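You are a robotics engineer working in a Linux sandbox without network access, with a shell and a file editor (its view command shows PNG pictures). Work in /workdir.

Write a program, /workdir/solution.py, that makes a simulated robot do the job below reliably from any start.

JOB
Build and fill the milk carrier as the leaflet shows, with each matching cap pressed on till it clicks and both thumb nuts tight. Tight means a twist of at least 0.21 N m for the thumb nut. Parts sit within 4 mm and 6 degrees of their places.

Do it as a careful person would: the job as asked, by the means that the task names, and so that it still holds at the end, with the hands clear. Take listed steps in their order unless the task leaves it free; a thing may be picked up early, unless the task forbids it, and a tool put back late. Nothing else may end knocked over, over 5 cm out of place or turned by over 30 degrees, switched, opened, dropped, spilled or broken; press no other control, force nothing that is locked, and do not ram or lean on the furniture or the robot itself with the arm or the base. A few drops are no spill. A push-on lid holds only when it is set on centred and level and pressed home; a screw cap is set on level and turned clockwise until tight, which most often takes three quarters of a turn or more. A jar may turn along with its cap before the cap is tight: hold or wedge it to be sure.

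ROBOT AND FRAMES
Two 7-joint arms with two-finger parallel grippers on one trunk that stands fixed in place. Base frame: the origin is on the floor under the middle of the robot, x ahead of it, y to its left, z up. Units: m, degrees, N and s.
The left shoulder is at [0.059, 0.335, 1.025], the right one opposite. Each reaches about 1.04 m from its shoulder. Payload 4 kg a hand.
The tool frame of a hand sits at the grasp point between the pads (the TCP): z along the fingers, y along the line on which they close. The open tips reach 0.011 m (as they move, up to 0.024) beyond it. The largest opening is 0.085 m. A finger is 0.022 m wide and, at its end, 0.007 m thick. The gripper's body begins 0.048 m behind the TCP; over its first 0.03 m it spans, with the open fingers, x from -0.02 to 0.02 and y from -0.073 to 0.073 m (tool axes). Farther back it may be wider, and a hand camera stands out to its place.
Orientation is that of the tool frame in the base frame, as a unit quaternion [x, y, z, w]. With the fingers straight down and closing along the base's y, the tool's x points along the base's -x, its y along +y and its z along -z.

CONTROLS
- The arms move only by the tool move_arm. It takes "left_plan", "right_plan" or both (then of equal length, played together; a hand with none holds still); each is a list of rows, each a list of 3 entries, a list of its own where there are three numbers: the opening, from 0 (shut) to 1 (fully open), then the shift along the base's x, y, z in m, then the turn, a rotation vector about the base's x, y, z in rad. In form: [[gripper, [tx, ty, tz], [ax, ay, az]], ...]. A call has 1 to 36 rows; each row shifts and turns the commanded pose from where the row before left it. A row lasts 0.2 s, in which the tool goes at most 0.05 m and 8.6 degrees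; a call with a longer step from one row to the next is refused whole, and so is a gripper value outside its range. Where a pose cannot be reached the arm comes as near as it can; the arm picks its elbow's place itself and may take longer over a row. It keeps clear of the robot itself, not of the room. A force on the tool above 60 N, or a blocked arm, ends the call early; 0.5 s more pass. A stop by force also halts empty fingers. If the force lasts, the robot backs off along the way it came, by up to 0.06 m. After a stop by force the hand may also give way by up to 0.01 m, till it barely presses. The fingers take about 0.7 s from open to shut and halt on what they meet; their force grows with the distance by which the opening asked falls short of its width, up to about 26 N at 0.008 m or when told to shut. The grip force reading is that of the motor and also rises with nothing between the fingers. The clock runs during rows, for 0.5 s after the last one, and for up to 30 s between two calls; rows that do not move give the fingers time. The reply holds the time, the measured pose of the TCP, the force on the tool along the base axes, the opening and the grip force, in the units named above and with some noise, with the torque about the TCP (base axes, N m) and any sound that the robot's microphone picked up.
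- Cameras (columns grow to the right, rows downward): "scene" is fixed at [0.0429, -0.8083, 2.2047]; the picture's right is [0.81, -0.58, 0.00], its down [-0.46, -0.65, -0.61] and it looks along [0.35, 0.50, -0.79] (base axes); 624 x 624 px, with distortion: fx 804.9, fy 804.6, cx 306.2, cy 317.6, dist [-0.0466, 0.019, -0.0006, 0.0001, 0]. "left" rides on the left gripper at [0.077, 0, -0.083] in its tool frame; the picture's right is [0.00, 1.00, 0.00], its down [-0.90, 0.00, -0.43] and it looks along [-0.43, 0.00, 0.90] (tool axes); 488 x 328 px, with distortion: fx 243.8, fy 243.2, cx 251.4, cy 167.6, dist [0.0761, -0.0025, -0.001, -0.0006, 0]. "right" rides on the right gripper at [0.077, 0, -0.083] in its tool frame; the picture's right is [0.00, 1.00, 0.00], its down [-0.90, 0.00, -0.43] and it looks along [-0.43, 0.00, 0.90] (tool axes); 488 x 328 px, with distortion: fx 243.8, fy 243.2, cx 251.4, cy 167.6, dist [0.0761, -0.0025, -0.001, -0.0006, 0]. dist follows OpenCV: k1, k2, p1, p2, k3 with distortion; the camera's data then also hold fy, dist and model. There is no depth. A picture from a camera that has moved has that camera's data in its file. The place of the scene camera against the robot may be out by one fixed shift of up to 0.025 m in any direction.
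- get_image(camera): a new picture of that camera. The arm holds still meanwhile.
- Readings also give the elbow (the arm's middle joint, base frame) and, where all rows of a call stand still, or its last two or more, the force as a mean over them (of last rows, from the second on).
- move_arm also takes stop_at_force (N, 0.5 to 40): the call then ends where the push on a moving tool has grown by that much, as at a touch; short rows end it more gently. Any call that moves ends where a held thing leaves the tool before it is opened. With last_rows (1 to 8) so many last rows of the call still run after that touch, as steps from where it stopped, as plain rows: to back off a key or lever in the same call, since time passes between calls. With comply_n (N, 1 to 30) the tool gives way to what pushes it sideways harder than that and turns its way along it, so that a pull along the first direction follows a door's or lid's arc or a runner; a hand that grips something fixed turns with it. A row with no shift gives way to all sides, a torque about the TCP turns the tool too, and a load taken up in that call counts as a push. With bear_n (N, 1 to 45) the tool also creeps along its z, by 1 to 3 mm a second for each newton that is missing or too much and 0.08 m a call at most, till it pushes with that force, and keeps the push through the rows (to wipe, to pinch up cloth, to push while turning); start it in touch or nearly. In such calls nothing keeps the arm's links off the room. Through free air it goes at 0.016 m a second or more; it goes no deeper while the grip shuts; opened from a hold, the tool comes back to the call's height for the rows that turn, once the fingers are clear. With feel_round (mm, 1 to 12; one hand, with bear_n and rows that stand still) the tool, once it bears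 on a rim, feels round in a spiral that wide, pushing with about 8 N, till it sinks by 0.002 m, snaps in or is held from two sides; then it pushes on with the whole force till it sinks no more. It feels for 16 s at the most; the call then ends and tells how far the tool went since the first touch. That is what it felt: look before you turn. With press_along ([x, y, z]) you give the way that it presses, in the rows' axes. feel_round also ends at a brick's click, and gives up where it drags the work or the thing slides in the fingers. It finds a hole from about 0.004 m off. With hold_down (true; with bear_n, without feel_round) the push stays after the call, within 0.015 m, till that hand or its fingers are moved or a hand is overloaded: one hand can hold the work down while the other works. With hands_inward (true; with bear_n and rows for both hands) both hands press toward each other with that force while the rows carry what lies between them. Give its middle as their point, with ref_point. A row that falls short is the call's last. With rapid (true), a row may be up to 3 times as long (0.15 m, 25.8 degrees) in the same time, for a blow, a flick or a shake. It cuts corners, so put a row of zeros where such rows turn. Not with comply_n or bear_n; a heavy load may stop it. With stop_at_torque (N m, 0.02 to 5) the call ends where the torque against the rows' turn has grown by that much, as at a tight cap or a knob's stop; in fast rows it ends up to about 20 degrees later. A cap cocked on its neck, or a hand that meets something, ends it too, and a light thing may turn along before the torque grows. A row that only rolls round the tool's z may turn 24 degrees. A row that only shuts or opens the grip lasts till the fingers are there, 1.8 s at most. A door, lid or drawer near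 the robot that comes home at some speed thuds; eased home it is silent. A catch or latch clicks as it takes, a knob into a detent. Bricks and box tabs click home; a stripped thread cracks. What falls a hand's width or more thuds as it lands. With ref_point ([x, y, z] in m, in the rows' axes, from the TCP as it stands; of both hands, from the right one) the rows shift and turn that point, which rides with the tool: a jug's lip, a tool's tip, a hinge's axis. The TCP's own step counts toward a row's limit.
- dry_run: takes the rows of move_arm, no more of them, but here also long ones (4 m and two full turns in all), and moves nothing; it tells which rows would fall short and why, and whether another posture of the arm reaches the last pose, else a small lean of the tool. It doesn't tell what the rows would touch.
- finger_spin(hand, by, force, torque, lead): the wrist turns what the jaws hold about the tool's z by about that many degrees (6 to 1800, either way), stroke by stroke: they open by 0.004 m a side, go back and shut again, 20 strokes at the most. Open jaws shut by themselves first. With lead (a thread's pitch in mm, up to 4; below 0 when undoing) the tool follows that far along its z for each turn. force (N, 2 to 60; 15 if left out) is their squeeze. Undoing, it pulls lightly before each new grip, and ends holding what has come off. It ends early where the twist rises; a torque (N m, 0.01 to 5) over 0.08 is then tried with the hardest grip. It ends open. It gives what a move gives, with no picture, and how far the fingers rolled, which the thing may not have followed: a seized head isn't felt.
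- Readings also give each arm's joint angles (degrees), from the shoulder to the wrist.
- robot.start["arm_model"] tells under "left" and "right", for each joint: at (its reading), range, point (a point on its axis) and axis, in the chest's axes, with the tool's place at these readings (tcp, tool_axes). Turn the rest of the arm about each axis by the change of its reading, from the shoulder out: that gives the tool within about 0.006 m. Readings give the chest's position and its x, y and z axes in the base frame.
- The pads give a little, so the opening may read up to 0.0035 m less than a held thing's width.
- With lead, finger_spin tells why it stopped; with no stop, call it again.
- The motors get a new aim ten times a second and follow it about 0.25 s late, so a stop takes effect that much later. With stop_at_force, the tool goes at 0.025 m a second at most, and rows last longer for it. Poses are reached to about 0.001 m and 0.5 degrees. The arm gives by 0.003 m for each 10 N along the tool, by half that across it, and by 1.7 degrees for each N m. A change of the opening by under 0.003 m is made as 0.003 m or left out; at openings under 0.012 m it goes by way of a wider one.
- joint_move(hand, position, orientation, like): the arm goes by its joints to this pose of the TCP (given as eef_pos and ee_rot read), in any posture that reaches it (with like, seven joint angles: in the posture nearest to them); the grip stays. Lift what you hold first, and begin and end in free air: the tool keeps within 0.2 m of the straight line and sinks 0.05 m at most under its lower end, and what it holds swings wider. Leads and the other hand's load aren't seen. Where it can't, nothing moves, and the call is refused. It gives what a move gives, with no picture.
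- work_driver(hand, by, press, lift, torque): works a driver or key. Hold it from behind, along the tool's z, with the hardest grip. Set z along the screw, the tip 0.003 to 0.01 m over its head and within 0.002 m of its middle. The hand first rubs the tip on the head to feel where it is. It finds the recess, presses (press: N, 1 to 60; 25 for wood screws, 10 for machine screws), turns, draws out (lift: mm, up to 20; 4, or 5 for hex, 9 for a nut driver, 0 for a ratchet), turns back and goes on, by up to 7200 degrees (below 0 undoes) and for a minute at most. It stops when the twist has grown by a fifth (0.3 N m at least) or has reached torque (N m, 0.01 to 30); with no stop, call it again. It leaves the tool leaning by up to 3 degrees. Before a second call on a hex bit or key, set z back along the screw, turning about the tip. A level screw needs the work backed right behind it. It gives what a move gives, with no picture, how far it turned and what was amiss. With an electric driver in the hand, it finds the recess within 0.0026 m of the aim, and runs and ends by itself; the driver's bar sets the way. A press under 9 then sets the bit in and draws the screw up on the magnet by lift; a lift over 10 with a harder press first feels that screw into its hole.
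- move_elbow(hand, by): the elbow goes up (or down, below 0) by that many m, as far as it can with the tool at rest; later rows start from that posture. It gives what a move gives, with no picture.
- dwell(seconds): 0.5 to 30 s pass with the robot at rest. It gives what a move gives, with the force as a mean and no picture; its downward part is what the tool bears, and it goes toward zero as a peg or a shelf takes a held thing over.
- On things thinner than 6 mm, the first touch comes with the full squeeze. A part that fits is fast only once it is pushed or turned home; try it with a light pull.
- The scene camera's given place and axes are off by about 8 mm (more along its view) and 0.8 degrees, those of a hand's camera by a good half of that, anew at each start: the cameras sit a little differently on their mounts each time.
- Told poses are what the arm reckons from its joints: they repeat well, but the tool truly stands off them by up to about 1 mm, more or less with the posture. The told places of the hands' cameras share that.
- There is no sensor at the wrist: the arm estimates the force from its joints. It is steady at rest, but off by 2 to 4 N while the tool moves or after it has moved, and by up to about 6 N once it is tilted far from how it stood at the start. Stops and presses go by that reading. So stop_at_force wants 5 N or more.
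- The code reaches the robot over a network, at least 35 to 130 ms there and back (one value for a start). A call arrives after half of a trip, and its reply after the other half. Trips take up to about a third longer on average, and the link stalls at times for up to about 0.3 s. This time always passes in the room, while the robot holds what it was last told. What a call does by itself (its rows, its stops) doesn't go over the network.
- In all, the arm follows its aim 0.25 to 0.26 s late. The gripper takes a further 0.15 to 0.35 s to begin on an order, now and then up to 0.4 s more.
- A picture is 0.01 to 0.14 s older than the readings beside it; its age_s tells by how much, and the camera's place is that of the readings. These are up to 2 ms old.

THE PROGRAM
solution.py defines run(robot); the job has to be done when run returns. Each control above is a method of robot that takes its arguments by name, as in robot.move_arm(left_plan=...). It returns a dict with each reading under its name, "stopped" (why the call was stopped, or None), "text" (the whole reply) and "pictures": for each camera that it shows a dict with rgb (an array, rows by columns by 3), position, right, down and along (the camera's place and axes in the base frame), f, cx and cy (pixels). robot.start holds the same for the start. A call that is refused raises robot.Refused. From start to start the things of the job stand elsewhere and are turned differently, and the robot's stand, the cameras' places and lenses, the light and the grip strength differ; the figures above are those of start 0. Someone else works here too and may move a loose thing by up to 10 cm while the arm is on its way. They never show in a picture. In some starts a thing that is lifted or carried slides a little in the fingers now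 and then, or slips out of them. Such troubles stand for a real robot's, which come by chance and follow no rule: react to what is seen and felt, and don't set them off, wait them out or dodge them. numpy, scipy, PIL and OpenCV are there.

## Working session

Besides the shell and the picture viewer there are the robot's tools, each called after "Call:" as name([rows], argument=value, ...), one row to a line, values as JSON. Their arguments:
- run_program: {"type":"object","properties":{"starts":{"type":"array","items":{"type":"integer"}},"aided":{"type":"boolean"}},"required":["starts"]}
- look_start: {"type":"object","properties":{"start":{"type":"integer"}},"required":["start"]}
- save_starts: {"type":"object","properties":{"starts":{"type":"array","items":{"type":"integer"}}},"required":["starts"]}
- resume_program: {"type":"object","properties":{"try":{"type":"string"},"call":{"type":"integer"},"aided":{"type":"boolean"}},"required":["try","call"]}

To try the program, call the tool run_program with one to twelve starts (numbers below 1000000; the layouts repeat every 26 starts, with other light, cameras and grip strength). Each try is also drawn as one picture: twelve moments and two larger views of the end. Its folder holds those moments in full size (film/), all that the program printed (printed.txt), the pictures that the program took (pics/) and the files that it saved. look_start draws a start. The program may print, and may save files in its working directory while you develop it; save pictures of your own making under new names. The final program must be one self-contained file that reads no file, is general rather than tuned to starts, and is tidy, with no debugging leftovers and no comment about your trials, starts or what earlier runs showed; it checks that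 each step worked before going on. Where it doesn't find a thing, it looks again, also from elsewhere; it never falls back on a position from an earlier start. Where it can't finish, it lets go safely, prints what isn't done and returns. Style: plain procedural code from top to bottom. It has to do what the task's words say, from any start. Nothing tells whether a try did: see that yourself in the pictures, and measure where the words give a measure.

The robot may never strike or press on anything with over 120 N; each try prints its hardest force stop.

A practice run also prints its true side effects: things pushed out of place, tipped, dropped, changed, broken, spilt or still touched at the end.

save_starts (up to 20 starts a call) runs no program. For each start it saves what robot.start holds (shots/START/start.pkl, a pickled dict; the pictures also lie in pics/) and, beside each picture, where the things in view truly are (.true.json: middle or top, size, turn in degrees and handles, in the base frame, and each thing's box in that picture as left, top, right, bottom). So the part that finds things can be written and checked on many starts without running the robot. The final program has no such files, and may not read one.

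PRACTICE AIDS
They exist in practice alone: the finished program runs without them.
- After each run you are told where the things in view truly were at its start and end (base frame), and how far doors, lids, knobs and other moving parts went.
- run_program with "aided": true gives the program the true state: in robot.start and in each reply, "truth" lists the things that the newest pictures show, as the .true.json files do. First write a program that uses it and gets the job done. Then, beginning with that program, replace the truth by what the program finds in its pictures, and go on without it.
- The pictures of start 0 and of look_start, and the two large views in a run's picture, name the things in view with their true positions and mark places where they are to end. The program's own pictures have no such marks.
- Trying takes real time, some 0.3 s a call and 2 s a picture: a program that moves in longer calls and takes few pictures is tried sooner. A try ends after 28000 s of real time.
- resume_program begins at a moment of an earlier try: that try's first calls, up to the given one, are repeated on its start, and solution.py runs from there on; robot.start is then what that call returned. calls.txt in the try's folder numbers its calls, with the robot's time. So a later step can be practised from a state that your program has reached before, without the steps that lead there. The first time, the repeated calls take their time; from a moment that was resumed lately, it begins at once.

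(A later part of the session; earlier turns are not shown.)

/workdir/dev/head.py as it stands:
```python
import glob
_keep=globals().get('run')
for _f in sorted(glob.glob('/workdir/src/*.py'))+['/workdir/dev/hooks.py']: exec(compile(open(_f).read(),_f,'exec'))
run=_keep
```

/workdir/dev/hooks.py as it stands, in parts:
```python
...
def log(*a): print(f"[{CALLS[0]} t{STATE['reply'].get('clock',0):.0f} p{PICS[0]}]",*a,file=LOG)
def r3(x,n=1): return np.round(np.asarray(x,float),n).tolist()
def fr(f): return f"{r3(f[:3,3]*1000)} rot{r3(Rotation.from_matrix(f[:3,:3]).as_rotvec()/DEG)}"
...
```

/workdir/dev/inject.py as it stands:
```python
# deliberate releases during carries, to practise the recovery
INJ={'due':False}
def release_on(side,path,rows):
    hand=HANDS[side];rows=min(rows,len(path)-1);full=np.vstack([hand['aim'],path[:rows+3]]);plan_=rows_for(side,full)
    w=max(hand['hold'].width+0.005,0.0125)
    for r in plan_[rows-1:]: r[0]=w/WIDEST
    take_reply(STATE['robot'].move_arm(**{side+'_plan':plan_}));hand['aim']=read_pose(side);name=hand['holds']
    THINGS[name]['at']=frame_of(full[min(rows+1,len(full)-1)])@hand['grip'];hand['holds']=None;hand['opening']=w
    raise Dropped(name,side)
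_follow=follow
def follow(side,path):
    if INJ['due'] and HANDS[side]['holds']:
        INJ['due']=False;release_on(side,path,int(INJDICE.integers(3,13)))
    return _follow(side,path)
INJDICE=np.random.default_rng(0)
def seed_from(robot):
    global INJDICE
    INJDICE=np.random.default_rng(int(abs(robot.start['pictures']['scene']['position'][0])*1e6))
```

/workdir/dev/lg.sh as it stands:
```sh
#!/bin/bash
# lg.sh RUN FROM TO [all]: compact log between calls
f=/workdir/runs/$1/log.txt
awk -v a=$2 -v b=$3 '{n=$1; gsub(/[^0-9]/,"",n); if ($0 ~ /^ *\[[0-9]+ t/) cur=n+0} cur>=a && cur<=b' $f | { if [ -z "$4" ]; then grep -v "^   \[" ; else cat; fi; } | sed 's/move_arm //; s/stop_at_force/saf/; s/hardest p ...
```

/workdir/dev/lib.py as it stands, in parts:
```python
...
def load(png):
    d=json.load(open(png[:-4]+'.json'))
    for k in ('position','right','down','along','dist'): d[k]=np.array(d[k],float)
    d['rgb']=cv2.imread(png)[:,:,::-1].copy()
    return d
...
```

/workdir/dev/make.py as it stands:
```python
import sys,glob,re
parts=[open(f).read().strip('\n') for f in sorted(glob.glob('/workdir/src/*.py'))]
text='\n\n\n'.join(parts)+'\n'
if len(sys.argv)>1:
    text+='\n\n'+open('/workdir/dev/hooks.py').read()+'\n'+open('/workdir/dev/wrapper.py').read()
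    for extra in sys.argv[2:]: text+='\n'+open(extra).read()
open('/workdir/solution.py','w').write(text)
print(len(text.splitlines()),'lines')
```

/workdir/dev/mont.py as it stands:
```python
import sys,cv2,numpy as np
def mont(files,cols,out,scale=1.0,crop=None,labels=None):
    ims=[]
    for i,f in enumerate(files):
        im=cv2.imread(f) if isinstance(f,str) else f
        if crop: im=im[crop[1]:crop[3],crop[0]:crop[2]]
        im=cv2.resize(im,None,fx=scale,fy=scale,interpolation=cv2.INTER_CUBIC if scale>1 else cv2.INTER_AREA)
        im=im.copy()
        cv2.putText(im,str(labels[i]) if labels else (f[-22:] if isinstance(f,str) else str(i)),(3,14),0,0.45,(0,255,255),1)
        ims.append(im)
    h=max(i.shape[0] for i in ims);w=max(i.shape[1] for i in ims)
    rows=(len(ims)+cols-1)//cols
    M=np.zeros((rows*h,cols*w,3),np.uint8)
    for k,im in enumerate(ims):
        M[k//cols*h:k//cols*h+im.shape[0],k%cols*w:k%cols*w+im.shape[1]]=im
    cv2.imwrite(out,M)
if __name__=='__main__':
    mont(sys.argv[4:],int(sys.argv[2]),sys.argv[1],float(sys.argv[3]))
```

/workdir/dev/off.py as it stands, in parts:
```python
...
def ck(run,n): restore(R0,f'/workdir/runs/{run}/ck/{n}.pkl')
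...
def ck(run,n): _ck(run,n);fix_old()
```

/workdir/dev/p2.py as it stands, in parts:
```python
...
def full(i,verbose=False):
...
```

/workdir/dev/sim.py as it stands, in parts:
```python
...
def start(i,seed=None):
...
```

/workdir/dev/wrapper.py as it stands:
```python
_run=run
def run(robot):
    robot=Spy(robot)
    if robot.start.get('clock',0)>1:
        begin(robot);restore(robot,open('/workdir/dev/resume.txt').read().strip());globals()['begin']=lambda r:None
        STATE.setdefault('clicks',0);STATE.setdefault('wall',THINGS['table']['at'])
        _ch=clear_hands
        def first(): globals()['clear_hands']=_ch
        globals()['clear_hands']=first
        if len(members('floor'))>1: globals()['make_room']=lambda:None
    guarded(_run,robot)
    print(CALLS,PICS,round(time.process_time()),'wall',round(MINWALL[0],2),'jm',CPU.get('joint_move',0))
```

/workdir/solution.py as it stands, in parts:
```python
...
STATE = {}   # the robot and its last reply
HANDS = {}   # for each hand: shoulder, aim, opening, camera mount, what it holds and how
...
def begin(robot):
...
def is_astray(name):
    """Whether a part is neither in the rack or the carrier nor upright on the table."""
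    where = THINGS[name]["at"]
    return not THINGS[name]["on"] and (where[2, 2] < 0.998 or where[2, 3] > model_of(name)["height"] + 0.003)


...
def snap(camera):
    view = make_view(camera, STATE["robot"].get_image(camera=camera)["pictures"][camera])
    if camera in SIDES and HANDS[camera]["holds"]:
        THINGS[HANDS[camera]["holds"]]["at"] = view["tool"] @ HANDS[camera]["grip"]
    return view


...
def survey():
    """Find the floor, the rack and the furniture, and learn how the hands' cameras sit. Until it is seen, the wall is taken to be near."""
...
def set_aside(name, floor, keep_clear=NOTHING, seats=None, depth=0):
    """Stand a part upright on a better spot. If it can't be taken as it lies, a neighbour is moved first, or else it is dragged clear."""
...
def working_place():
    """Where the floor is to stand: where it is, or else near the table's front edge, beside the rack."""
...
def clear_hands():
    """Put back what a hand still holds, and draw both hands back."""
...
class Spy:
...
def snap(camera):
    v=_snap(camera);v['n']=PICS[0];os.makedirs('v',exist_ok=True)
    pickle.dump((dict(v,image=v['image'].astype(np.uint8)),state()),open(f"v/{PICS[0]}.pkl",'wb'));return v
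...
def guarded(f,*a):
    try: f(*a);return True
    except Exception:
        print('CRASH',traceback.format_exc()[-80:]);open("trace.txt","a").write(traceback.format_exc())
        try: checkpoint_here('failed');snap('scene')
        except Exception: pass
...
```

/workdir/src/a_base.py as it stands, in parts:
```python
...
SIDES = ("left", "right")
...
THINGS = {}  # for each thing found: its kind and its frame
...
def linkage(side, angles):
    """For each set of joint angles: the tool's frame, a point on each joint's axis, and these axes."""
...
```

```bash
cd /workdir && cat > dev/i2.py <<'EOF'
class Enough(BaseException): pass
def follow(side,path):
    if INJ['due'] and HANDS[side]['holds']:
        INJ['due']=False;release_on(side,path,int(INJDICE.integers(7,13)))
    return _follow(side,path)
def run(robot):
    robot=Spy(robot);seed_from(robot);begin(robot)
    _tr0=take_reply
    def tr(r):
        _tr0(r)
        if r['clock']>760: raise Enough
        return r
    globals()['take_reply']=tr
    def work():
        survey();goal=working_place()
        order=['end board 2','short divider 1','end board 1','side board 2'] if INJDICE.random()<0.7 else ['short divider 1','end board 2','side board 2','end board 1']
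        for name in order:
            t=STATE['reply']['clock']
            if t>430: break
            INJ['due']=True
            try: set_aside(name,goal);print('OK',name,round(STATE['reply']['clock']-t),'astray' if is_astray(name) else '')
            except Trouble: clear_hands()
    try: guarded(work)
    except Enough: print('limit')
    globals()['take_reply']=_tr0
    snap('scene');print(CALLS,PICS,round(time.process_time()))
EOF
python3 dev/make.py dev dev/inject.py dev/i2.py; cp -r src bak/src_042; python3 -c "
import ast;ast.parse(open('/workdir/solution.py').read())"
```

```text
2919 lines
```

Call:
run_program(starts=[1,2,6,8,10,13,19,21], aided=true)

```text
start 1: the program ran to its end; ended at 218 s after 88 calls; force stops 0; side effects: none; picture: runs/042_start1/film.png
truly, at the start (base frame, m): carrier floor middle [0.714, -0.01, 0.844], turned -94.0 degrees; end board middle [0.765, 0.395, 0.835], turned -95.0 degrees; side board middle [0.757, 0.304, 0.78], turned -5.0 degrees; short divider middle [0.749, 0.198, 0.775], turned -95.0 degrees; freezer block middle [0.537, 0.012, 0.792], turned -137.0 degrees; end board middle [0.761, 0.347, 0.835], turned -95.0 degrees; side board middle [0.755, 0.27, 0.78], turned -5.0 degrees; short divider middle [0.746, 0.167, 0.775], turned -95.0 degrees; freezer block middle [0.756, -0.21, 0.792], turned 126.0 degrees; long divider middle [0.752, 0.234, 0.775], turned -5.0 degrees; handle bar middle [0.861, -0.057, 0.748], turned -92.0 degrees; plain milk bottle middle [0.632, -0.219, 0.81], turned -82.0 degrees; cacao milk bottle middle [0.566, -0.312, 0.81], turned 36.0 degrees; cacao milk bottle middle [0.806, -0.325, 0.81], turned -79.0 degrees; plain milk bottle middle [0.644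, -0.402, 0.81], turned -4.0 degrees; thumb nut middle [0.569, 0.09, 0.748], turned -23.0 degrees
truly, at the end (base frame, m): carrier floor middle [0.714, -0.01, 0.844], turned -94.0 degrees; end board middle [0.536, 0.436, 0.748], turned 167.0 degrees; side board middle [0.757, 0.304, 0.78], turned -5.0 degrees; short divider middle [0.749, 0.198, 0.775], turned -95.0 degrees; freezer block middle [0.537, 0.012, 0.792], turned -137.0 degrees; end board middle [0.761, 0.347, 0.835], turned -95.0 degrees; side board middle [0.755, 0.27, 0.78], turned -5.0 degrees; short divider middle [0.746, 0.167, 0.775], turned -95.0 degrees; freezer block middle [0.756, -0.21, 0.792], turned 126.0 degrees; long divider middle [0.752, 0.234, 0.775], turned -5.0 degrees; handle bar middle [0.861, -0.057, 0.748], turned -92.0 degrees; plain milk bottle middle [0.632, -0.219, 0.81], turned -82.0 degrees; cacao milk bottle middle [0.566, -0.312, 0.81], turned 36.0 degrees; cacao milk bottle middle [0.806, -0.325, 0.81], turned -79.0 degrees; plain milk bottle middle [0.644, -0.402, 0.81], turned -4.0 degrees; thumb nut middle [0.569, 0.09, 0.748], turned -23.0 degrees
DROP end board 2 45 z 50
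LF end board 2 59 0.28 tilt90 z0
LF end board 2 71 0.29 tilt90 z0
REF joint_move 76
REF joint_move 78
TROUBLE 80 the right arm was held up: fell short
REF joint_move 82
TROUBLE 82 no room for the right elbow
CRASH "no room for the {side} elbow")
<run_path>.Blocked: no room for the right elbow

[85] [30] 115

start 2: the program ran to its end; ended at 633 s after 247 calls; force stops 0; side effects: none; picture: runs/042_start2/film.png
truly, at the start (base frame, m): carrier floor middle [0.709, -0.08, 0.844], turned -89.0 degrees; end board middle [0.696, 0.335, 0.835], turned -88.0 degrees; side board middle [0.699, 0.244, 0.78], turned 2.0 degrees; short divider middle [0.703, 0.139, 0.775], turned -88.0 degrees; freezer block middle [0.574, -0.255, 0.792], turned 35.0 degrees; end board middle [0.698, 0.287, 0.835], turned -88.0 degrees; side board middle [0.701, 0.21, 0.78], turned 2.0 degrees; short divider middle [0.704, 0.107, 0.775], turned -88.0 degrees; freezer block middle [0.683, -0.357, 0.792], turned 18.0 degrees; long divider middle [0.702, 0.175, 0.775], turned 2.0 degrees; handle bar middle [0.882, -0.102, 0.748], turned -93.0 degrees; plain milk bottle middle [0.77, -0.306, 0.81], turned -171.0 degrees; cacao milk bottle middle [0.675, -0.448, 0.81], turned 50.0 degrees; cacao milk bottle middle [0.574, -0.391, 0.81], turned -102.0 degrees; plain milk bottle middle [0.559, -0.495, 0.81], turned 145.0 degrees; thumb nut middle [0.503, -0.208, 0.748], turned 30.0 degrees
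truly, at the end (base frame, m): carrier floor middle [0.709, -0.08, 0.844], turned -89.0 degrees; end board middle [0.76, 0.432, 0.799], turned -92.0 degrees; side board middle [0.698, 0.239, 0.78], turned 2.0 degrees; short divider middle [0.703, 0.142, 0.775], turned -88.0 degrees; freezer block middle [0.574, -0.255, 0.792], turned 35.0 degrees; end board middle [0.561, 0.221, 0.829], turned 0.0 degrees; side board middle [0.701, 0.21, 0.78], turned 2.0 degrees; short divider middle [0.681, -0.28, 0.77], turned -60.0 degrees; freezer block middle [0.683, -0.357, 0.792], turned 18.0 degrees; long divider middle [0.702, 0.174, 0.775], turned 2.0 degrees; handle bar middle [0.882, -0.102, 0.748], turned -93.0 degrees; plain milk bottle middle [0.77, -0.306, 0.81], turned -171.0 degrees; cacao milk bottle middle [0.675, -0.448, 0.81], turned 50.0 degrees; cacao milk bottle middle [0.574, -0.391, 0.81], turned -102.0 degrees; plain milk bottle middle [0.559, -0.495, 0.81], turned 145.0 degrees; thumb nut middle [0.503, -0.208, 0.748], turned 30.0 degrees
DROP end board 2 46 z 47
LF end board 2 64 0.23 tilt0 z-0
LF end board 2 95 0.26 tilt0 z0
OK end board 2 155 
DROP short divider 1 104 z 94
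LF short divider 1 119 0.30 tilt41 z17
HO True 133
OK short divider 1 121 
DROP end board 1 150 z 118
LF end board 1 169 0.26 tilt90 z17
LF end board 1 180 0.27 tilt90 z18
HO True 215
LF end board 1 245 0.29 tilt0 z-0
OK end board 1 280 
[247] [68] 256

start 6: the program ran to its end; ended at 761 s after 290 calls; force stops 1, the hardest at 60 N; side effects: none; picture: runs/042_start6/film.png
truly, at the start (base frame, m): carrier floor middle [0.703, -0.03, 0.844], turned -90.0 degrees; end board middle [0.686, 0.374, 0.835], turned -89.0 degrees; side board middle [0.687, 0.283, 0.78], turned 1.0 degrees; short divider middle [0.688, 0.177, 0.775], turned -89.0 degrees; freezer block middle [0.542, -0.19, 0.792], turned -37.0 degrees; end board middle [0.686, 0.326, 0.835], turned -89.0 degrees; side board middle [0.687, 0.249, 0.78], turned 1.0 degrees; short divider middle [0.688, 0.145, 0.775], turned -89.0 degrees; freezer block middle [0.764, -0.349, 0.792], turned -78.0 degrees; long divider middle [0.687, 0.213, 0.775], turned 1.0 degrees; handle bar middle [0.831, 0.114, 0.748], turned 95.0 degrees; plain milk bottle middle [0.815, -0.23, 0.81], turned -100.0 degrees; cacao milk bottle middle [0.675, -0.321, 0.81], turned -55.0 degrees; cacao milk bottle middle [0.686, -0.215, 0.81], turned -167.0 degrees; plain milk bottle middle [0.578, -0.359, 0.81], turned -159.0 degrees; thumb nut middle [0.552, -0.047, 0.748], turned 66.0 degrees
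truly, at the end (base frame, m): carrier floor middle [0.703, -0.03, 0.844], turned -90.0 degrees; end board middle [0.746, 0.47, 0.782], turned -90.0 degrees; side board middle [0.687, 0.278, 0.78], turned 0.0 degrees; short divider middle [0.687, 0.172, 0.775], turned -90.0 degrees; freezer block middle [0.585, -0.225, 0.753], turned -109.0 degrees; end board middle [0.588, -0.185, 0.773], turned -126.0 degrees; side board middle [0.687, 0.244, 0.78], turned 0.0 degrees; short divider middle [0.865, 0.269, 0.77], turned -150.0 degrees; freezer block middle [0.764, -0.349, 0.792], turned -78.0 degrees; long divider middle [0.687, 0.208, 0.775], turned 0.0 degrees; handle bar middle [0.831, 0.114, 0.748], turned 95.0 degrees; cacao milk bottle middle [0.676, -0.324, 0.81], turned -51.0 degrees; cacao milk bottle middle [0.686, -0.215, 0.81], turned -166.0 degrees; plain milk bottle middle [0.578, -0.359, 0.81], turned -159.0 degrees; thumb nut middle [0.552, -0.047, 0.748], turned 66.0 degrees; thumb nut middle [0.531, -0.287, 0.748], turned 77.0 degrees
DROP end board 2 45 z 53
LF end board 2 61 0.11 tilt59 z-5
LF end board 2 75 0.29 tilt60 z-5
TROUBLE 81 the left arm was held up: fell short
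DROP short divider 1 92 z 219
LF short divider 1 110 0.28 tilt7 z4
LF short divider 1 120 0.31 tilt7 z5
OK short divider 1 138 
DROP end board 1 150 z 71
LF end board 1 167 0.15 tilt100 z-4
LF end board 1 177 0.27 tilt100 z-5
DROP end board 1 200 z 362
LF end board 1 220 0.15 tilt119 z-3
LF end board 1 233 0.18 tilt119 z-2
MISS 260
MISS 271
limit
[290] [86] 397

start 8: the program ran to its end; ended at 778 s after 224 calls; force stops 0; side effects: none; picture: runs/042_start8/film.png
truly, at the start (base frame, m): carrier floor middle [0.405, -0.589, 0.844], turned -135.0 degrees; end board middle [0.706, -0.318, 0.835], turned -137.0 degrees; side board middle [0.639, -0.38, 0.78], turned -47.0 degrees; short divider middle [0.561, -0.451, 0.775], turned -137.0 degrees; freezer block middle [0.111, -0.663, 0.792], turned -4.0 degrees; end board middle [0.671, -0.351, 0.835], turned -137.0 degrees; side board middle [0.614, -0.403, 0.78], turned -47.0 degrees; short divider middle [0.537, -0.473, 0.775], turned -137.0 degrees; freezer block middle [0.193, -0.558, 0.792], turned 149.0 degrees; long divider middle [0.587, -0.427, 0.775], turned -47.0 degrees; handle bar middle [0.426, -0.784, 0.748], turned 44.0 degrees; plain milk bottle middle [0.072, -0.873, 0.81], turned -10.0 degrees; cacao milk bottle middle [0.038, -0.745, 0.81], turned -135.0 degrees; cacao milk bottle middle [0.27, -0.758, 0.81], turned -137.0 degrees; plain milk bottle middle [0.272, -0.932, 0.81], turned 118.0 degrees; thumb nut middle [0.358, -0.413, 0.748], turned -123.0 degrees
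truly, at the end (base frame, m): carrier floor middle [0.405, -0.589, 0.844], turned -135.0 degrees; end board middle [0.852, -0.335, 0.778], turned -147.0 degrees; side board middle [0.638, -0.38, 0.78], turned -48.0 degrees; short divider middle [0.56, -0.452, 0.775], turned -138.0 degrees; freezer block middle [0.111, -0.663, 0.792], turned -4.0 degrees; end board middle [0.67, -0.351, 0.835], turned -138.0 degrees; side board middle [0.613, -0.403, 0.78], turned -48.0 degrees; short divider middle [0.536, -0.473, 0.775], turned -138.0 degrees; freezer block middle [0.193, -0.558, 0.792], turned 149.0 degrees; long divider middle [0.587, -0.427, 0.775], turned -48.0 degrees; handle bar middle [0.426, -0.784, 0.748], turned 44.0 degrees; plain milk bottle middle [0.072, -0.873, 0.81], turned -10.0 degrees; cacao milk bottle middle [0.038, -0.745, 0.81], turned -135.0 degrees; cacao milk bottle middle [0.27, -0.758, 0.81], turned -137.0 degrees; plain milk bottle middle [0.272, -0.932, 0.81], turned 118.0 degrees; thumb nut middle [0.358, -0.413, 0.748], turned -123.0 degrees
DROP end board 2 37 z 63
LF end board 2 51 0.11 tilt120 z-3
LF end board 2 61 0.09 tilt120 z1
LF end board 2 87 0.15 tilt120 z-0
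LF end board 2 107 0.09 tilt120 z-2
LF end board 2 127 0.11 tilt121 z0
LF end board 2 152 0.09 tilt120 z1
LF end board 2 162 0.09 tilt100 z-15
LF end board 2 172 0.11 tilt87 z3
LF end board 2 201 0.13 tilt66 z-2
LF end board 2 222 0.28 tilt66 z-2
limit
[224] [81] 509

start 10: the program ran to its end; ended at 514 s after 224 calls; force stops 0; side effects: none; picture: runs/042_start10/film.png
truly, at the start (base frame, m): carrier floor middle [0.703, -0.08, 0.844], turned -90.0 degrees; end board middle [0.724, 0.322, 0.835], turned -86.0 degrees; side board middle [0.731, 0.232, 0.78], turned 4.0 degrees; short divider middle [0.738, 0.126, 0.775], turned -86.0 degrees; freezer block middle [0.568, -0.452, 0.792], turned -65.0 degrees; end board middle [0.728, 0.275, 0.835], turned -86.0 degrees; side board middle [0.733, 0.198, 0.78], turned 4.0 degrees; short divider middle [0.74, 0.094, 0.775], turned -86.0 degrees; freezer block middle [0.814, -0.356, 0.792], turned 105.0 degrees; long divider middle [0.736, 0.162, 0.775], turned 4.0 degrees; handle bar middle [0.861, -0.109, 0.748], turned -91.0 degrees; plain milk bottle middle [0.617, -0.377, 0.81], turned -25.0 degrees; cacao milk bottle middle [0.784, -0.281, 0.81], turned 129.0 degrees; cacao milk bottle middle [0.586, -0.268, 0.81], turned -81.0 degrees; plain milk bottle middle [0.708, -0.404, 0.81], turned -80.0 degrees; thumb nut middle [0.517, 0.243, 0.748], turned 69.0 degrees
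truly, at the end (base frame, m): carrier floor middle [0.703, -0.08, 0.844], turned -90.0 degrees; end board middle [0.482, 0.396, 0.748], turned 162.0 degrees; side board middle [0.731, 0.232, 0.78], turned 4.0 degrees; short divider middle [0.738, 0.129, 0.775], turned -86.0 degrees; freezer block middle [0.568, -0.452, 0.792], turned -65.0 degrees; end board middle [0.727, 0.275, 0.835], turned -86.0 degrees; side board middle [0.733, 0.198, 0.78], turned 4.0 degrees; short divider middle [0.584, 0.162, 0.77], turned -180.0 degrees; freezer block middle [0.814, -0.356, 0.792], turned 105.0 degrees; long divider middle [0.736, 0.162, 0.775], turned 4.0 degrees; handle bar middle [0.861, -0.109, 0.748], turned -91.0 degrees; plain milk bottle middle [0.617, -0.377, 0.81], turned -25.0 degrees; cacao milk bottle middle [0.784, -0.281, 0.81], turned 129.0 degrees; cacao milk bottle middle [0.586, -0.268, 0.81], turned -81.0 degrees; plain milk bottle middle [0.708, -0.404, 0.81], turned -80.0 degrees; thumb nut middle [0.515, 0.241, 0.748], turned 69.0 degrees
DROP end board 2 45 z 63
LF end board 2 63 0.21 tilt90 z-0
TROUBLE 77 the right arm was held up: fell short
LF end board 2 88 0.30 tilt90 z-0
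TROUBLE 96 the right arm was held up: fell short
DROP short divider 1 106 z 104
LF short divider 1 121 0.47 tilt90 z-2
LF short divider 1 132 0.49 tilt89 z-2
DROP short divider 1 141 z 37
LF short divider 1 159 0.49 tilt89 z-2
HO True 213
OK short divider 1 276 
[224] [62] 213

start 13: the program ran to its end; ended at 458 s after 186 calls; force stops 0; side effects: none; picture: runs/042_start13/film.png
truly, at the start (base frame, m): carrier floor middle [0.71, -0.079, 0.844], turned -90.0 degrees; end board middle [0.756, 0.333, 0.835], turned -99.0 degrees; side board middle [0.742, 0.243, 0.78], turned -9.0 degrees; short divider middle [0.725, 0.138, 0.775], turned -99.0 degrees; freezer block middle [0.758, -0.266, 0.792], turned -150.0 degrees; end board middle [0.749, 0.285, 0.835], turned -99.0 degrees; side board middle [0.737, 0.21, 0.78], turned -9.0 degrees; short divider middle [0.72, 0.107, 0.775], turned -99.0 degrees; freezer block middle [0.634, -0.35, 0.792], turned 71.0 degrees; long divider middle [0.731, 0.174, 0.775], turned -9.0 degrees; handle bar middle [0.866, -0.07, 0.748], turned -90.0 degrees; plain milk bottle middle [0.604, -0.477, 0.81], turned -147.0 degrees; cacao milk bottle middle [0.588, -0.273, 0.81], turned -157.0 degrees; cacao milk bottle middle [0.725, -0.4, 0.81], turned -62.0 degrees; plain milk bottle middle [0.828, -0.275, 0.81], turned 176.0 degrees; thumb nut middle [0.566, 0.18, 0.748], turned 102.0 degrees
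truly, at the end (base frame, m): carrier floor middle [0.71, -0.079, 0.844], turned -90.0 degrees; end board middle [0.704, 0.404, 0.829], turned -90.0 degrees; side board middle [0.742, 0.243, 0.78], turned -9.0 degrees; short divider middle [0.725, 0.138, 0.775], turned -99.0 degrees; freezer block middle [0.758, -0.266, 0.792], turned -150.0 degrees; end board middle [0.749, 0.285, 0.835], turned -99.0 degrees; side board middle [0.737, 0.21, 0.78], turned -9.0 degrees; short divider middle [0.604, 0.282, 0.77], turned 180.0 degrees; freezer block middle [0.634, -0.35, 0.792], turned 71.0 degrees; long divider middle [0.731, 0.174, 0.775], turned -9.0 degrees; handle bar middle [0.866, -0.07, 0.748], turned -90.0 degrees; plain milk bottle middle [0.604, -0.477, 0.81], turned -147.0 degrees; cacao milk bottle middle [0.588, -0.273, 0.81], turned -157.0 degrees; cacao milk bottle middle [0.725, -0.4, 0.81], turned -62.0 degrees; plain milk bottle middle [0.828, -0.275, 0.81], turned 176.0 degrees; thumb nut middle [0.566, 0.18, 0.748], turned 102.0 degrees
DROP short divider 1 48 z 49
LF short divider 1 64 0.47 tilt110 z-1
DRAG short divider 1 68 [-42.0, 42.0]
LF short divider 1 80 0.42 tilt90 z0
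HO True 114
OK short divider 1 226 
DROP end board 2 142 z 47
LF end board 2 158 0.26 tilt0 z0
LF end board 2 184 0.27 tilt0 z-0
OK end board 2 150 
[186] [52] 187

start 19: the program ran to its end; ended at 703 s after 256 calls; force stops 0; side effects: carry cap2 on the floor; picture: runs/042_start19/film.png
truly, at the start (base frame, m): carrier floor middle [0.396, -0.601, 0.844], turned -131.0 degrees; end board middle [0.698, -0.332, 0.835], turned -135.0 degrees; side board middle [0.634, -0.397, 0.78], turned -45.0 degrees; short divider middle [0.559, -0.472, 0.775], turned -135.0 degrees; freezer block middle [0.187, -0.695, 0.792], turned 137.0 degrees; end board middle [0.664, -0.366, 0.835], turned -135.0 degrees; side board middle [0.61, -0.421, 0.78], turned -45.0 degrees; short divider middle [0.537, -0.495, 0.775], turned -135.0 degrees; freezer block middle [0.211, -0.945, 0.792], turned -120.0 degrees; long divider middle [0.585, -0.446, 0.775], turned -45.0 degrees; handle bar middle [0.525, -0.709, 0.748], turned -134.0 degrees; plain milk bottle middle [0.353, -0.812, 0.81], turned -23.0 degrees; cacao milk bottle middle [0.128, -0.624, 0.81], turned -24.0 degrees; cacao milk bottle middle [0.306, -0.927, 0.81], turned -149.0 degrees; plain milk bottle middle [0.075, -0.692, 0.81], turned 29.0 degrees; thumb nut middle [0.268, -0.723, 0.748], turned -126.0 degrees
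truly, at the end (base frame, m): carrier floor middle [0.396, -0.601, 0.844], turned -131.0 degrees; end board middle [0.183, -0.811, 0.829], turned -105.0 degrees; side board middle [0.624, -0.415, 0.78], turned -41.0 degrees; short divider middle [0.557, -0.493, 0.775], turned -131.0 degrees; freezer block middle [0.187, -0.695, 0.792], turned 137.0 degrees; end board middle [0.622, -0.182, 0.748], turned 104.0 degrees; side board middle [0.601, -0.441, 0.78], turned -41.0 degrees; short divider middle [0.676, -0.546, 0.77], turned -45.0 degrees; freezer block middle [0.211, -0.945, 0.792], turned -120.0 degrees; long divider middle [0.578, -0.468, 0.775], turned -41.0 degrees; handle bar middle [0.525, -0.709, 0.748], turned -134.0 degrees; plain milk bottle middle [0.353, -0.812, 0.81], turned -23.0 degrees; cacao milk bottle middle [0.128, -0.624, 0.81], turned -24.0 degrees; cacao milk bottle middle [0.306, -0.927, 0.81], turned -149.0 degrees; plain milk bottle middle [0.075, -0.692, 0.81], turned 29.0 degrees; thumb nut middle [0.268, -0.723, 0.748], turned -126.0 degrees
DROP end board 2 38 z 136
LF end board 2 53 0.30 tilt13 z-0
LF end board 2 78 0.28 tilt0 z-0
OK end board 2 170 
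DROP short divider 1 87 z 94
LF short divider 1 104 0.45 tilt22 z17
OK short divider 1 86 
DROP end board 1 126 z 50
LF end board 1 142 0.11 tilt88 z0
LF end board 1 154 0.25 tilt89 z2
FA end board 1 158
LF end board 1 171 0.24 tilt88 z0
MISS 189
MISS 197
LF end board 1 217 0.24 tilt89 z-0
HO False 217
HO True 235
LF end board 1 254 0.25 tilt90 z0
OK end board 1 394 astray
[256] [85] 382

start 21: the program ran to its end; ended at 760 s after 264 calls; force stops 0; side effects: carry end1 is still touched; picture: runs/042_start21/film.png
truly, at the start (base frame, m): carrier floor middle [0.72, 0.1, 0.844], turned -91.0 degrees; end board middle [0.738, 0.528, 0.835], turned -92.0 degrees; side board middle [0.735, 0.438, 0.78], turned -2.0 degrees; short divider middle [0.731, 0.332, 0.775], turned -92.0 degrees; freezer block middle [0.826, -0.262, 0.792], turned -64.0 degrees; end board middle [0.736, 0.481, 0.835], turned -92.0 degrees; side board middle [0.734, 0.404, 0.78], turned -2.0 degrees; short divider middle [0.73, 0.3, 0.775], turned -92.0 degrees; freezer block middle [0.561, 0.197, 0.792], turned 89.0 degrees; long divider middle [0.733, 0.368, 0.775], turned -2.0 degrees; handle bar middle [0.849, 0.113, 0.748], turned -97.0 degrees; plain milk bottle middle [0.573, -0.105, 0.81], turned -75.0 degrees; cacao milk bottle middle [0.721, -0.085, 0.81], turned 94.0 degrees; cacao milk bottle middle [0.73, -0.18, 0.81], turned -50.0 degrees; plain milk bottle middle [0.567, -0.195, 0.81], turned -60.0 degrees; thumb nut middle [0.56, 0.111, 0.748], turned 56.0 degrees
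truly, at the end (base frame, m): carrier floor middle [0.72, 0.1, 0.844], turned -91.0 degrees; end board middle [0.52, 0.618, 0.748], turned 150.0 degrees; side board middle [0.71, 0.397, 0.78], turned 1.0 degrees; short divider middle [0.713, 0.293, 0.775], turned -89.0 degrees; freezer block middle [0.826, -0.262, 0.792], turned -64.0 degrees; end board middle [0.638, 0.215, 0.964], turned 156.0 degrees; side board middle [0.712, 0.363, 0.78], turned 1.0 degrees; short divider middle [0.643, -0.178, 0.77], turned 0.0 degrees; freezer block middle [0.561, 0.197, 0.792], turned 89.0 degrees; long divider middle [0.712, 0.333, 0.775], turned 1.0 degrees; handle bar middle [0.849, 0.113, 0.748], turned -97.0 degrees; plain milk bottle middle [0.573, -0.105, 0.81], turned -75.0 degrees; cacao milk bottle middle [0.721, -0.085, 0.81], turned 94.0 degrees; cacao milk bottle middle [0.73, -0.18, 0.81], turned -50.0 degrees; plain milk bottle middle [0.567, -0.195, 0.81], turned -60.0 degrees; thumb nut middle [0.56, 0.111, 0.748], turned 56.0 degrees
DROP end board 2 44 z 63
LF end board 2 59 0.22 tilt14 z-1
LF end board 2 82 0.29 tilt0 z0
OK end board 2 152 
DROP short divider 1 91 z 104
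LF short divider 1 106 0.47 tilt86 z-3
LF short divider 1 116 0.48 tilt90 z-0
FA cap 3 118
HO True 140
OK short divider 1 178 
DROP end board 1 158 z 118
LF end board 1 174 0.11 tilt40 z2
LF end board 1 186 0.08 tilt40 z1
LF end board 1 215 0.08 none
LF end board 1 225 0.09 tilt97 z9
LF end board 1 238 0.25 tilt98 z8
limit
[264] [93] 408
```

```bash
cd /workdir && bash dev/lg.sh 042_start1 71 85 a; echo; bash dev/lg.sh 042_start10 63 97 a | grep -v align; echo; bash dev/lg.sh 042_start6 75 84 a
```

```text
[71 t165 p27] leans []
[71 t165 p27] LOOKED end board 2 True merit 0.29 [590.6,381.9,751] rot[-84.8,-35.6,35.6] views 23 27 40s
[71 t165 p27] plan aside end board 2 ['right','left'] 18s
[71 t165 p27] TAKE end board 2 right 1.8 grip [-40.6,0,160.3] rot[142.8,0,109.6] to pass
   [72 t197] left 5 {} pos[471,321.8,1039.4] F[0.2,-1.4,-1.2] op0 j[23,16,29,91,-8,75,9]   
   [73 t206] right 30 {} pos[413.4,445.3,977] F[-1.4,0.2,0] op30 j[66,74,-39,63,144,79,-34]   
   [75 t209] right 7 {} pos[413.1,445.1,892.8] F[0.6,0.8,-0.4] op30 j[60,93,-66,59,171,87,-23]   
   [76 t210] right 2 {} pos[412.6,445.3,912] F[-0.1,-0.1,-1.6] op30 j[60,90,-62,60,167,87,-24]   
[76 t210 p28] REFUSED joint_move it found no way there; nothing moved
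   [77 t211] right 5 {} pos[413.2,445.2,898.2] F[0.7,0.1,-1.2] op30 j[60,90,-60,59,166,86,-26]   
   [78 t212] right 2 {} pos[413.2,445.7,917.8] F[0.2,0.1,-1.9] op30 j[61,87,-57,60,162,86,-26]   
[78 t212 p28] REFUSED joint_move it found no way there; nothing moved
   [79 t213] right 5 {} pos[413.4,444.7,886.1] F[-0.2,0.9,-0.2] op30 j[59,96,-70,59,175,87,-20] ez0.99 wall 0.51  
   [80 t214] right 2 {} pos[413.2,445.1,906] F[-0.3,-0.3,-0.5] op30 j[59,92,-67,60,171,87,-21]   
[80 t214 p28] TROUBLE the right arm was held up: fell short
[80 t214 p28] CHECKPOINT 80 trouble
   [81 t216] joint_move right 0 {'hand': 'right','like': [60,89,-61,60,165,86,-25]} pos[413.6,445,906.4] F[-0.7,1,-0.6] op30 j[61,88,-56,60,162,85,-28]   
   [82 t217] joint_move right 0 {'hand': 'right','like': [62,87,-54,60,160,85,-29]} pos[413.7,445.1,906.2] F[-0.5,0.8,-0.5] op30 j[62,86,-52,60,158,84,-30]   
[82 t217 p28] REFUSED joint_move it found no way there; nothing moved
[82 t217 p28] TROUBLE no room for the right elbow
[82 t217 p28] CHECKPOINT 82 trouble
[83 t218 p28] CHECKPOINT 83 failed

[63 t119 p22] leans []
[63 t119 p22] LOOKED end board 2 True merit 0.21 [542.6,348.7,751] rot[-83,-41.1,41.1] views 18 22 35s
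   [64 t151] left 6 {} pos[459.3,381,1005.8] F[1.3,-0.6,-1.1] op0 j[3,9,13,105,-3,57,4]   
   [66 t154] left 12 {} pos[499.5,353.1,1006.6] F[1.2,0.2,-0.5] op0 j[22,22,28,90,-2,72,-92]   
   [67 t155] left 1 {} pos[499.3,353.5,1006.7] F[1.3,0.1,-0.2] op0 j[22,22,28,90,-2,72,-92]   
   [69 t159] left 15 {} pos[467.6,271.4,1040.2] F[-0.1,0.6,-1.3] op0 j[12,15,6,90,-2,75,2]   
   [70 t163] right 12 {} pos[493.1,-266.9,1015.5] F[3.6,-3,2.3] op0 j[27,13,25,100,-9,59,-34]   
   [71 t166] right 12 {} pos[324.3,147.7,1058.7] F[2.2,-0.9,1.7] op0 j[72,20,1,86,21,58,-72]   
   [72 t168] right 11 {} pos[288.6,329.2,1066.5] F[2,-2,2.1] op0 j[84,38,4,59,27,62,-76]   
   [73 t169] right 2 {} pos[288.1,329.2,1086.4] F[3.2,-2.3,2.6] op0 j[84,37,4,56,26,65,-74]   
   [74 t170] right 4 {} pos[286.1,330.2,1084.1] F[2.1,-1.1,1.2] op0 j[84,38,4,56,27,65,-75]   
   [75 t171] right 2 {} pos[287.2,329.7,1097.9] F[2.2,-1.6,0.3] op0 j[84,38,4,53,26,67,-74]   
   [76 t171] right 4 {} pos[286.3,330.4,1096.6] F[1.5,-1.5,0.2] op0 j[84,38,4,53,26,67,-74]   
   [77 t172] right 2 {} pos[286.1,330.4,1099.3] F[1.1,-2.9,1.3] op0 j[84,38,4,53,26,68,-74]   
[77 t172 p24] TROUBLE the right arm was held up: fell short
[77 t172 p24] CHECKPOINT 77 trouble
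   [78 t174] right 12 {} pos[285.1,330.9,1098] F[1.2,-3.1,1] op0 j[84,38,4,53,26,68,-74]   
   [79 t174] right 2 {} pos[285.3,330.9,1098.1] F[1.3,-3.1,1] op0 j[84,38,4,53,26,68,-74]   
   [80 t176] right 12 {} pos[285.3,330.9,1098.1] F[1.3,-3.1,1] op0 j[84,38,4,53,26,68,-74]   
   [81 t176] right 2 {} pos[285.3,330.9,1098.1] F[1.3,-3.1,1] op0 j[84,38,4,53,26,68,-74]   
   [82 t180] right 12 {} pos[379.2,-86.2,1063.5] F[2.8,-1.8,-1.2] op0 j[57,16,12,87,12,83,-67]   
   [83 t183] right 12 {} pos[457.4,-476,1038] F[0.8,-1.5,1.8] op0 j[4,20,32,86,-7,79,11]   
   [84 t184] right 2 {} pos[448.7,-475.2,1040.7] F[2.4,-1.6,1.1] op0 j[3,16,32,91,-9,76,10]   
   [85 t186] left 11 {} pos[504.5,305.7,995.3] F[-0.9,0.8,-0.9] op0 j[10,25,-6,87,19,76,62]   
   [87 t190] left 13 {} pos[522.1,387.9,1006.7] F[0.7,-0.7,-1.9] op0 j[1,27,13,79,-6,80,6]   
[88 t190 p26] leans []
[88 t190 p26] LOOKED end board 2 True merit 0.30 [542.7,349.3,751] rot[-83.1,-41,41] views 23 26 46s
[88 t190 p26] plan aside end board 2 ['right'] 5s
[88 t190 p26] TAKE end board 2 right 13.6 grip [-39.1,0,131.7] rot[155.9,0,90] to [583.8,180.8,752] rot[0,0,90]
   [89 t221] left 4 {} pos[466.4,270.3,1040.4] F[-0.4,-0.6,-1.5] op0 j[14,14,7,91,-2,75,2]   
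   [90 t225] right 12 {} pos[408.4,14.3,1004.9] F[3.2,2.3,1.4] op29.9 j[76,34,6,89,47,79,-34]   
   [91 t227] right 10 {} pos[388.7,245.8,987.4] F[4.7,0.5,1.7] op29.9 j[92,53,9,79,77,72,-40]   
   [92 t229] right 2 {} pos[389,245.4,1007.5] F[3.5,0.5,-0.3] op29.9 j[92,51,9,79,77,72,-38]   
   [93 t229] right 5 {} pos[387.7,260.5,1004.2] F[6.1,1,0.4] op29.9 j[92,53,10,79,79,71,-39]   
   [94 t230] right 2 {} pos[387.6,260.4,1024] F[6.1,0.3,2.4] op29.9 j[92,51,9,78,78,72,-37]   
   [95 t231] right 4 {} pos[386.4,277.1,1017.5] F[4.5,0.5,0.2] op29.9 j[93,53,10,78,82,70,-39]   
   [96 t232] right 2 {} pos[385.6,276.7,1037.5] F[3,-1.2,2] op29.9 j[93,51,10,78,81,70,-37]   
[96 t232 p26] TROUBLE the right arm was held up: fell short
[96 t232 p26] CHECKPOINT 96 trouble
   [97 t235] right 12 {} pos[426.6,-224.7,1039.7] F[1.4,1.9,1.4] op29.9 j[46,14,14,97,23,77,-21]   

[75 t173 p27] leans []
[75 t173 p27] LOOKED end board 2 True merit 0.29 [739.2,402.3,746.4] rot[-59.7,-0.6,-0.3] views 23 27 38s
[75 t173 p27] plan aside end board 2 [] 2s
[75 t173 p27] DRAG end board 2 [-160,0] from [739.2,402.3,746.4] rot[-59.7,-0.6,-0.3] top [738.4,502.9,811]
   [76 t207] left 12 {} pos[737.9,489.4,927.3] F[-1.3,-8.6,3.7] op0 j[-11,58,11,34,-10,84,17]   
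   [77 t208] left 2 {} pos[736.7,488,937.9] F[-0.3,-9.5,-5.1] op0 j[-11,59,10,30,-10,88,17]   
   [78 t209] left 3 {} pos[743.3,490.9,917.3] F[0.9,0.5,-0.3] op0 j[-10,61,12,29,-9,86,16]  stopped in row 3 
   [79 t210] left 2 {} pos[742.1,491,936.4] F[0.4,0.4,-0.7] op0 j[-10,61,12,27,-8,89,15]   {'stops so far': '1,the hardest at 60 N'}
   [80 t211] left 3 {} pos[742.5,489.9,882.8] F[1.2,-14.9,8.2] op0 j[-10,65,11,26,-9,88,16]   {'stops so far': '1,the hardest at 60 N'}
   [81 t212] left 3 {} pos[730.7,488.3,890.3] F[7.5,-14.5,-4.2] op0 j[-11,64,10,28,-9,89,17]   {'stops so far': '1,the hardest at 60 N'}
[81 t212 p27] TROUBLE the left arm was held up: fell short
[81 t212 p27] CHECKPOINT 81 trouble
   [82 t217] left 21 {} pos[468,334.5,1045.2] F[1,1.3,-0.6] op0 j[14,14,19,91,-6,75,8]   {'stops so far': '1,the hardest at 60 N'}
   [83 t218] left 2 {} pos[467.9,334.6,1064.1] F[0.7,1.6,-1.1] op0 j[14,13,19,88,-5,78,7]   {'stops so far': '1,the hardest at 60 N'}
   [84 t219] left 2 {} pos[471.4,320.7,1039.1] F[0.4,1.5,0.4] op0 j[15,15,18,91,-5,75,6]   {'stops so far': '1,the hardest at 60 N'}
[84 t219 p27] SET ASIDE short divider 1
[84 t219 p27] plan aside short divider 1 ['left'] 3s
[84 t219 p27] TAKE short divider 1 left 13.5 grip [-36.3,0,54.6] rot[178.5,0,23.5] to [643.8,-250,740] rot[0,0,-30.1]
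```

```bash
cd /workdir && cat > /tmp/t.py <<'EOF'
exec(open('/workdir/dev/off.py').read())
import glob,re
class RR: start=pickle.load(open('/workdir/shots/0/start.pkl','rb'))
STATE['robot']=RR
def pts(run):
    out=[]
    for l in open(run+'/log.txt'):
        m=re.match(r'   \[(\d+) t\d+\] move_arm (\w+) .*? pos(\[.*?\]).* j(\[.*?\])',l)
        if m: out.append((int(m[1]),m[2],eval(m[4])))
    return out
for run,ns in (('042_start1',(73,75,79)),('042_start10',(71,72,75,77,90,91,93,96)),('042_start6',(76,78,80))):
    for n,s,q in pts('/workdir/runs/'+run):
        if n in ns:
            w,p,a=linkage(s,np.array([q],float));print(run,n,s,'tcp',r3(w[0,:3,3],2),'wrist',r3(p[0,5],2),'elbow',r3(p[0,3],2),'camdir',r3(w[0,:3,0],1))
W={'left':[],'right':[]}
for run in glob.glob('/workdir/runs/03[6-9]_*'):
    if 'DROP' in open(run+'/printed.txt').read(): continue
    for s in SIDES:
        q=np.array([q for n,h,q in pts(run) if h==s],float)
        if len(q): w,p,a=linkage(s,q);W[s].append(np.hstack([p[:,5],w[:,:3,3]]))
im=np.full((700,1400,3),255,np.uint8)
for s,col in (('left',(255,0,0)),('right',(0,0,255))):
    A=np.vstack(W[s]);print(s,len(A),'min trunk dist',np.sort(np.hypot(A[:,0],A[:,1]))[:5].round(2))
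    for x in np.arange(0.1,0.8,0.1):
        b=A[(A[:,0]>x)&(A[:,0]<x+0.1)]
        if len(b): print('  wrist x',round(x,1),'y range',b[:,1].min().round(2),b[:,1].max().round(2))
    for x in np.arange(0.1,0.8,0.1):
        b=A[(A[:,3]>x)&(A[:,3]<x+0.1)]
        if len(b): print('  tcp x',round(x,1),'y range',b[:,4].min().round(2),b[:,4].max().round(2))
ck('042_start6',81);print(fr(THINGS['table']['at']),fr(THINGS['leaflet']['at']))
EOF
OMP_NUM_THREADS=1 python3 /tmp/t.py; grep "^   \[7[6-9] \|^   \[8[01] " runs/042_start6/log.txt | cut -c1-330; ls runs/042_start6/film
```

```text
042_start1 73 right tcp [0.41, 0.45, 0.98] wrist [0.14, 0.29, 0.98] elbow [0.23, 0.04, 1.14] camdir [-0.5, 0.9, 0.0]
042_start1 75 right tcp [0.41, 0.45, 0.9] wrist [0.14, 0.29, 0.9] elbow [0.28, 0.03, 1.01] camdir [-0.5, 0.9, 0.0]
042_start1 79 right tcp [0.41, 0.45, 0.88] wrist [0.14, 0.29, 0.88] elbow [0.28, 0.02, 0.99] camdir [-0.5, 0.9, -0.0]
042_start10 71 right tcp [0.32, 0.15, 1.05] wrist [0.2, 0.09, 1.33] elbow [0.11, -0.19, 1.42] camdir [0.9, 0.1, 0.4]
042_start10 72 right tcp [0.29, 0.33, 1.06] wrist [0.14, 0.24, 1.32] elbow [0.09, -0.07, 1.36] camdir [0.8, 0.1, 0.5]
042_start10 75 right tcp [0.29, 0.33, 1.1] wrist [0.14, 0.24, 1.35] elbow [0.09, -0.07, 1.36] camdir [0.8, 0.1, 0.5]
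042_start10 77 right tcp [0.29, 0.33, 1.1] wrist [0.14, 0.24, 1.35] elbow [0.09, -0.07, 1.36] camdir [0.8, 0.1, 0.5]
042_start10 90 right tcp [0.41, 0.01, 1.01] wrist [0.21, 0.15, 1.2] elbow [0.12, -0.1, 1.37] camdir [0.6, 0.8, 0.0]
042_start10 91 right tcp [0.39, 0.25, 0.99] wrist [0.09, 0.24, 1.07] elbow [0.05, 0.01, 1.28] camdir [-0.0, 1.0, 0.0]
042_start10 93 right tcp [0.39, 0.26, 1.0] wrist [0.09, 0.24, 1.07] elbow [0.05, 0.01, 1.28] camdir [-0.1, 1.0, -0.0]
042_start10 96 right tcp [0.38, 0.28, 1.03] wrist [0.08, 0.24, 1.09] elbow [0.05, -0.0, 1.29] camdir [-0.1, 1.0, 0.0]
042_start6 76 left tcp [0.74, 0.49, 0.93] wrist [0.71, 0.49, 1.24] elbow [0.41, 0.4, 1.25] camdir [1.0, 0.0, 0.1]
042_start6 78 left tcp [0.75, 0.49, 0.92] wrist [0.73, 0.48, 1.23] elbow [0.42, 0.4, 1.23] camdir [1.0, -0.0, 0.1]
042_start6 80 left tcp [0.75, 0.48, 0.89] wrist [0.74, 0.48, 1.2] elbow [0.44, 0.4, 1.2] camdir [1.0, -0.0, 0.0]
left 4427 min trunk dist [0.04 0.06 0.09 0.11 0.13]
  wrist x 0.1 y range -0.05 0.19
  wrist x 0.2 y range -0.0 0.81
  wrist x 0.3 y range -0.22 0.85
  wrist x 0.4 y range -0.2 0.8
  wrist x 0.5 y range -0.21 0.81
  wrist x 0.6 y range -0.08 0.62
  wrist x 0.7 y range 0.09 0.51
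  tcp x 0.1 y range -0.04 0.2
  tcp x 0.2 y range 0.22 0.8
  tcp x 0.3 y range 0.0 0.85
  tcp x 0.4 y range -0.12 0.82
  tcp x 0.5 y range -0.31 0.68
  tcp x 0.6 y range -0.28 0.6
  tcp x 0.7 y range -0.07 0.6
right 4709 min trunk dist [0.33 0.33 0.33 0.34 0.34]
  wrist x 0.1 y range -0.85 -0.65
  wrist x 0.2 y range -0.9 -0.59
  wrist x 0.3 y range -0.87 0.09
  wrist x 0.4 y range -0.8 0.06
  wrist x 0.5 y range -0.77 0.11
  wrist x 0.6 y range -0.68 0.13
  wrist x 0.7 y range -0.5 -0.04
  tcp x 0.1 y range -0.88 -0.56
  tcp x 0.2 y range -0.93 -0.53
  tcp x 0.3 y range -0.88 -0.02
  tcp x 0.4 y range -0.79 0.04
  tcp x 0.5 y range -0.77 0.3
  tcp x 0.6 y range -0.66 0.2
  tcp x 0.7 y range -0.49 0.11
[485.0, 530.2, 740.0] rot[0.0, 0.0, -0.1] [928.0, -101.3, 740.0] rot[0.0, 0.0, 1.6]
   [76 t207] move_arm left 12 {} pos[737.9, 489.4, 927.3] F[-1.3, -8.6, 3.7] op0.0 j[-11, 58, 11, 34, -10, 84, 17] ez1.25 wall 0.13  
   [77 t208] move_arm left 2 {} pos[736.7, 488.0, 937.9] F[-0.3, -9.5, -5.1] op0.0 j[-11, 59, 10, 30, -10, 88, 17] ez1.24 wall 0.12  
   [78 t209] move_arm left 3 {} pos[743.3, 490.9, 917.3] F[0.9, 0.5, -0.3] op0.0 j[-10, 61, 12, 29, -9, 86, 16] ez1.23 wall 0.13 stopped in row 3 (left hand): the force on the tool passed its limit at 60  {'stops so far': '1, the hardest at 60 N'}
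   [79 t210] move_arm left 2 {} pos[742.1, 491.0, 936.4] F[0.4, 0.4, -0.7] op0.0 j[-10, 61, 12, 27, -8, 89, 15] ez1.23 wall 0.13  {'stops so far': '1, the hardest at 60 N'}
   [80 t211] move_arm left 3 {} pos[742.5, 489.9, 882.8] F[1.2, -14.9, 8.2] op0.0 j[-10, 65, 11, 26, -9, 88, 16] ez1.20 wall 0.13  {'stops so far': '1, the hardest at 60 N'}
   [81 t212] move_arm left 3 {} pos[730.7, 488.3, 890.3] F[7.5, -14.5, -4.2] op0.0 j[-11, 64, 10, 28, -9, 89, 17] ez1.21 wall 0.12  {'stops so far': '1, the hardest at 60 N'}
00_0s.png
01_29s.png
02_58s.png
03_90s.png
04_114s.png
05_173s.png
06_231s.png
07_328s.png
08_397s.png
09_522s.png
10_683s.png
11_761s.png
```

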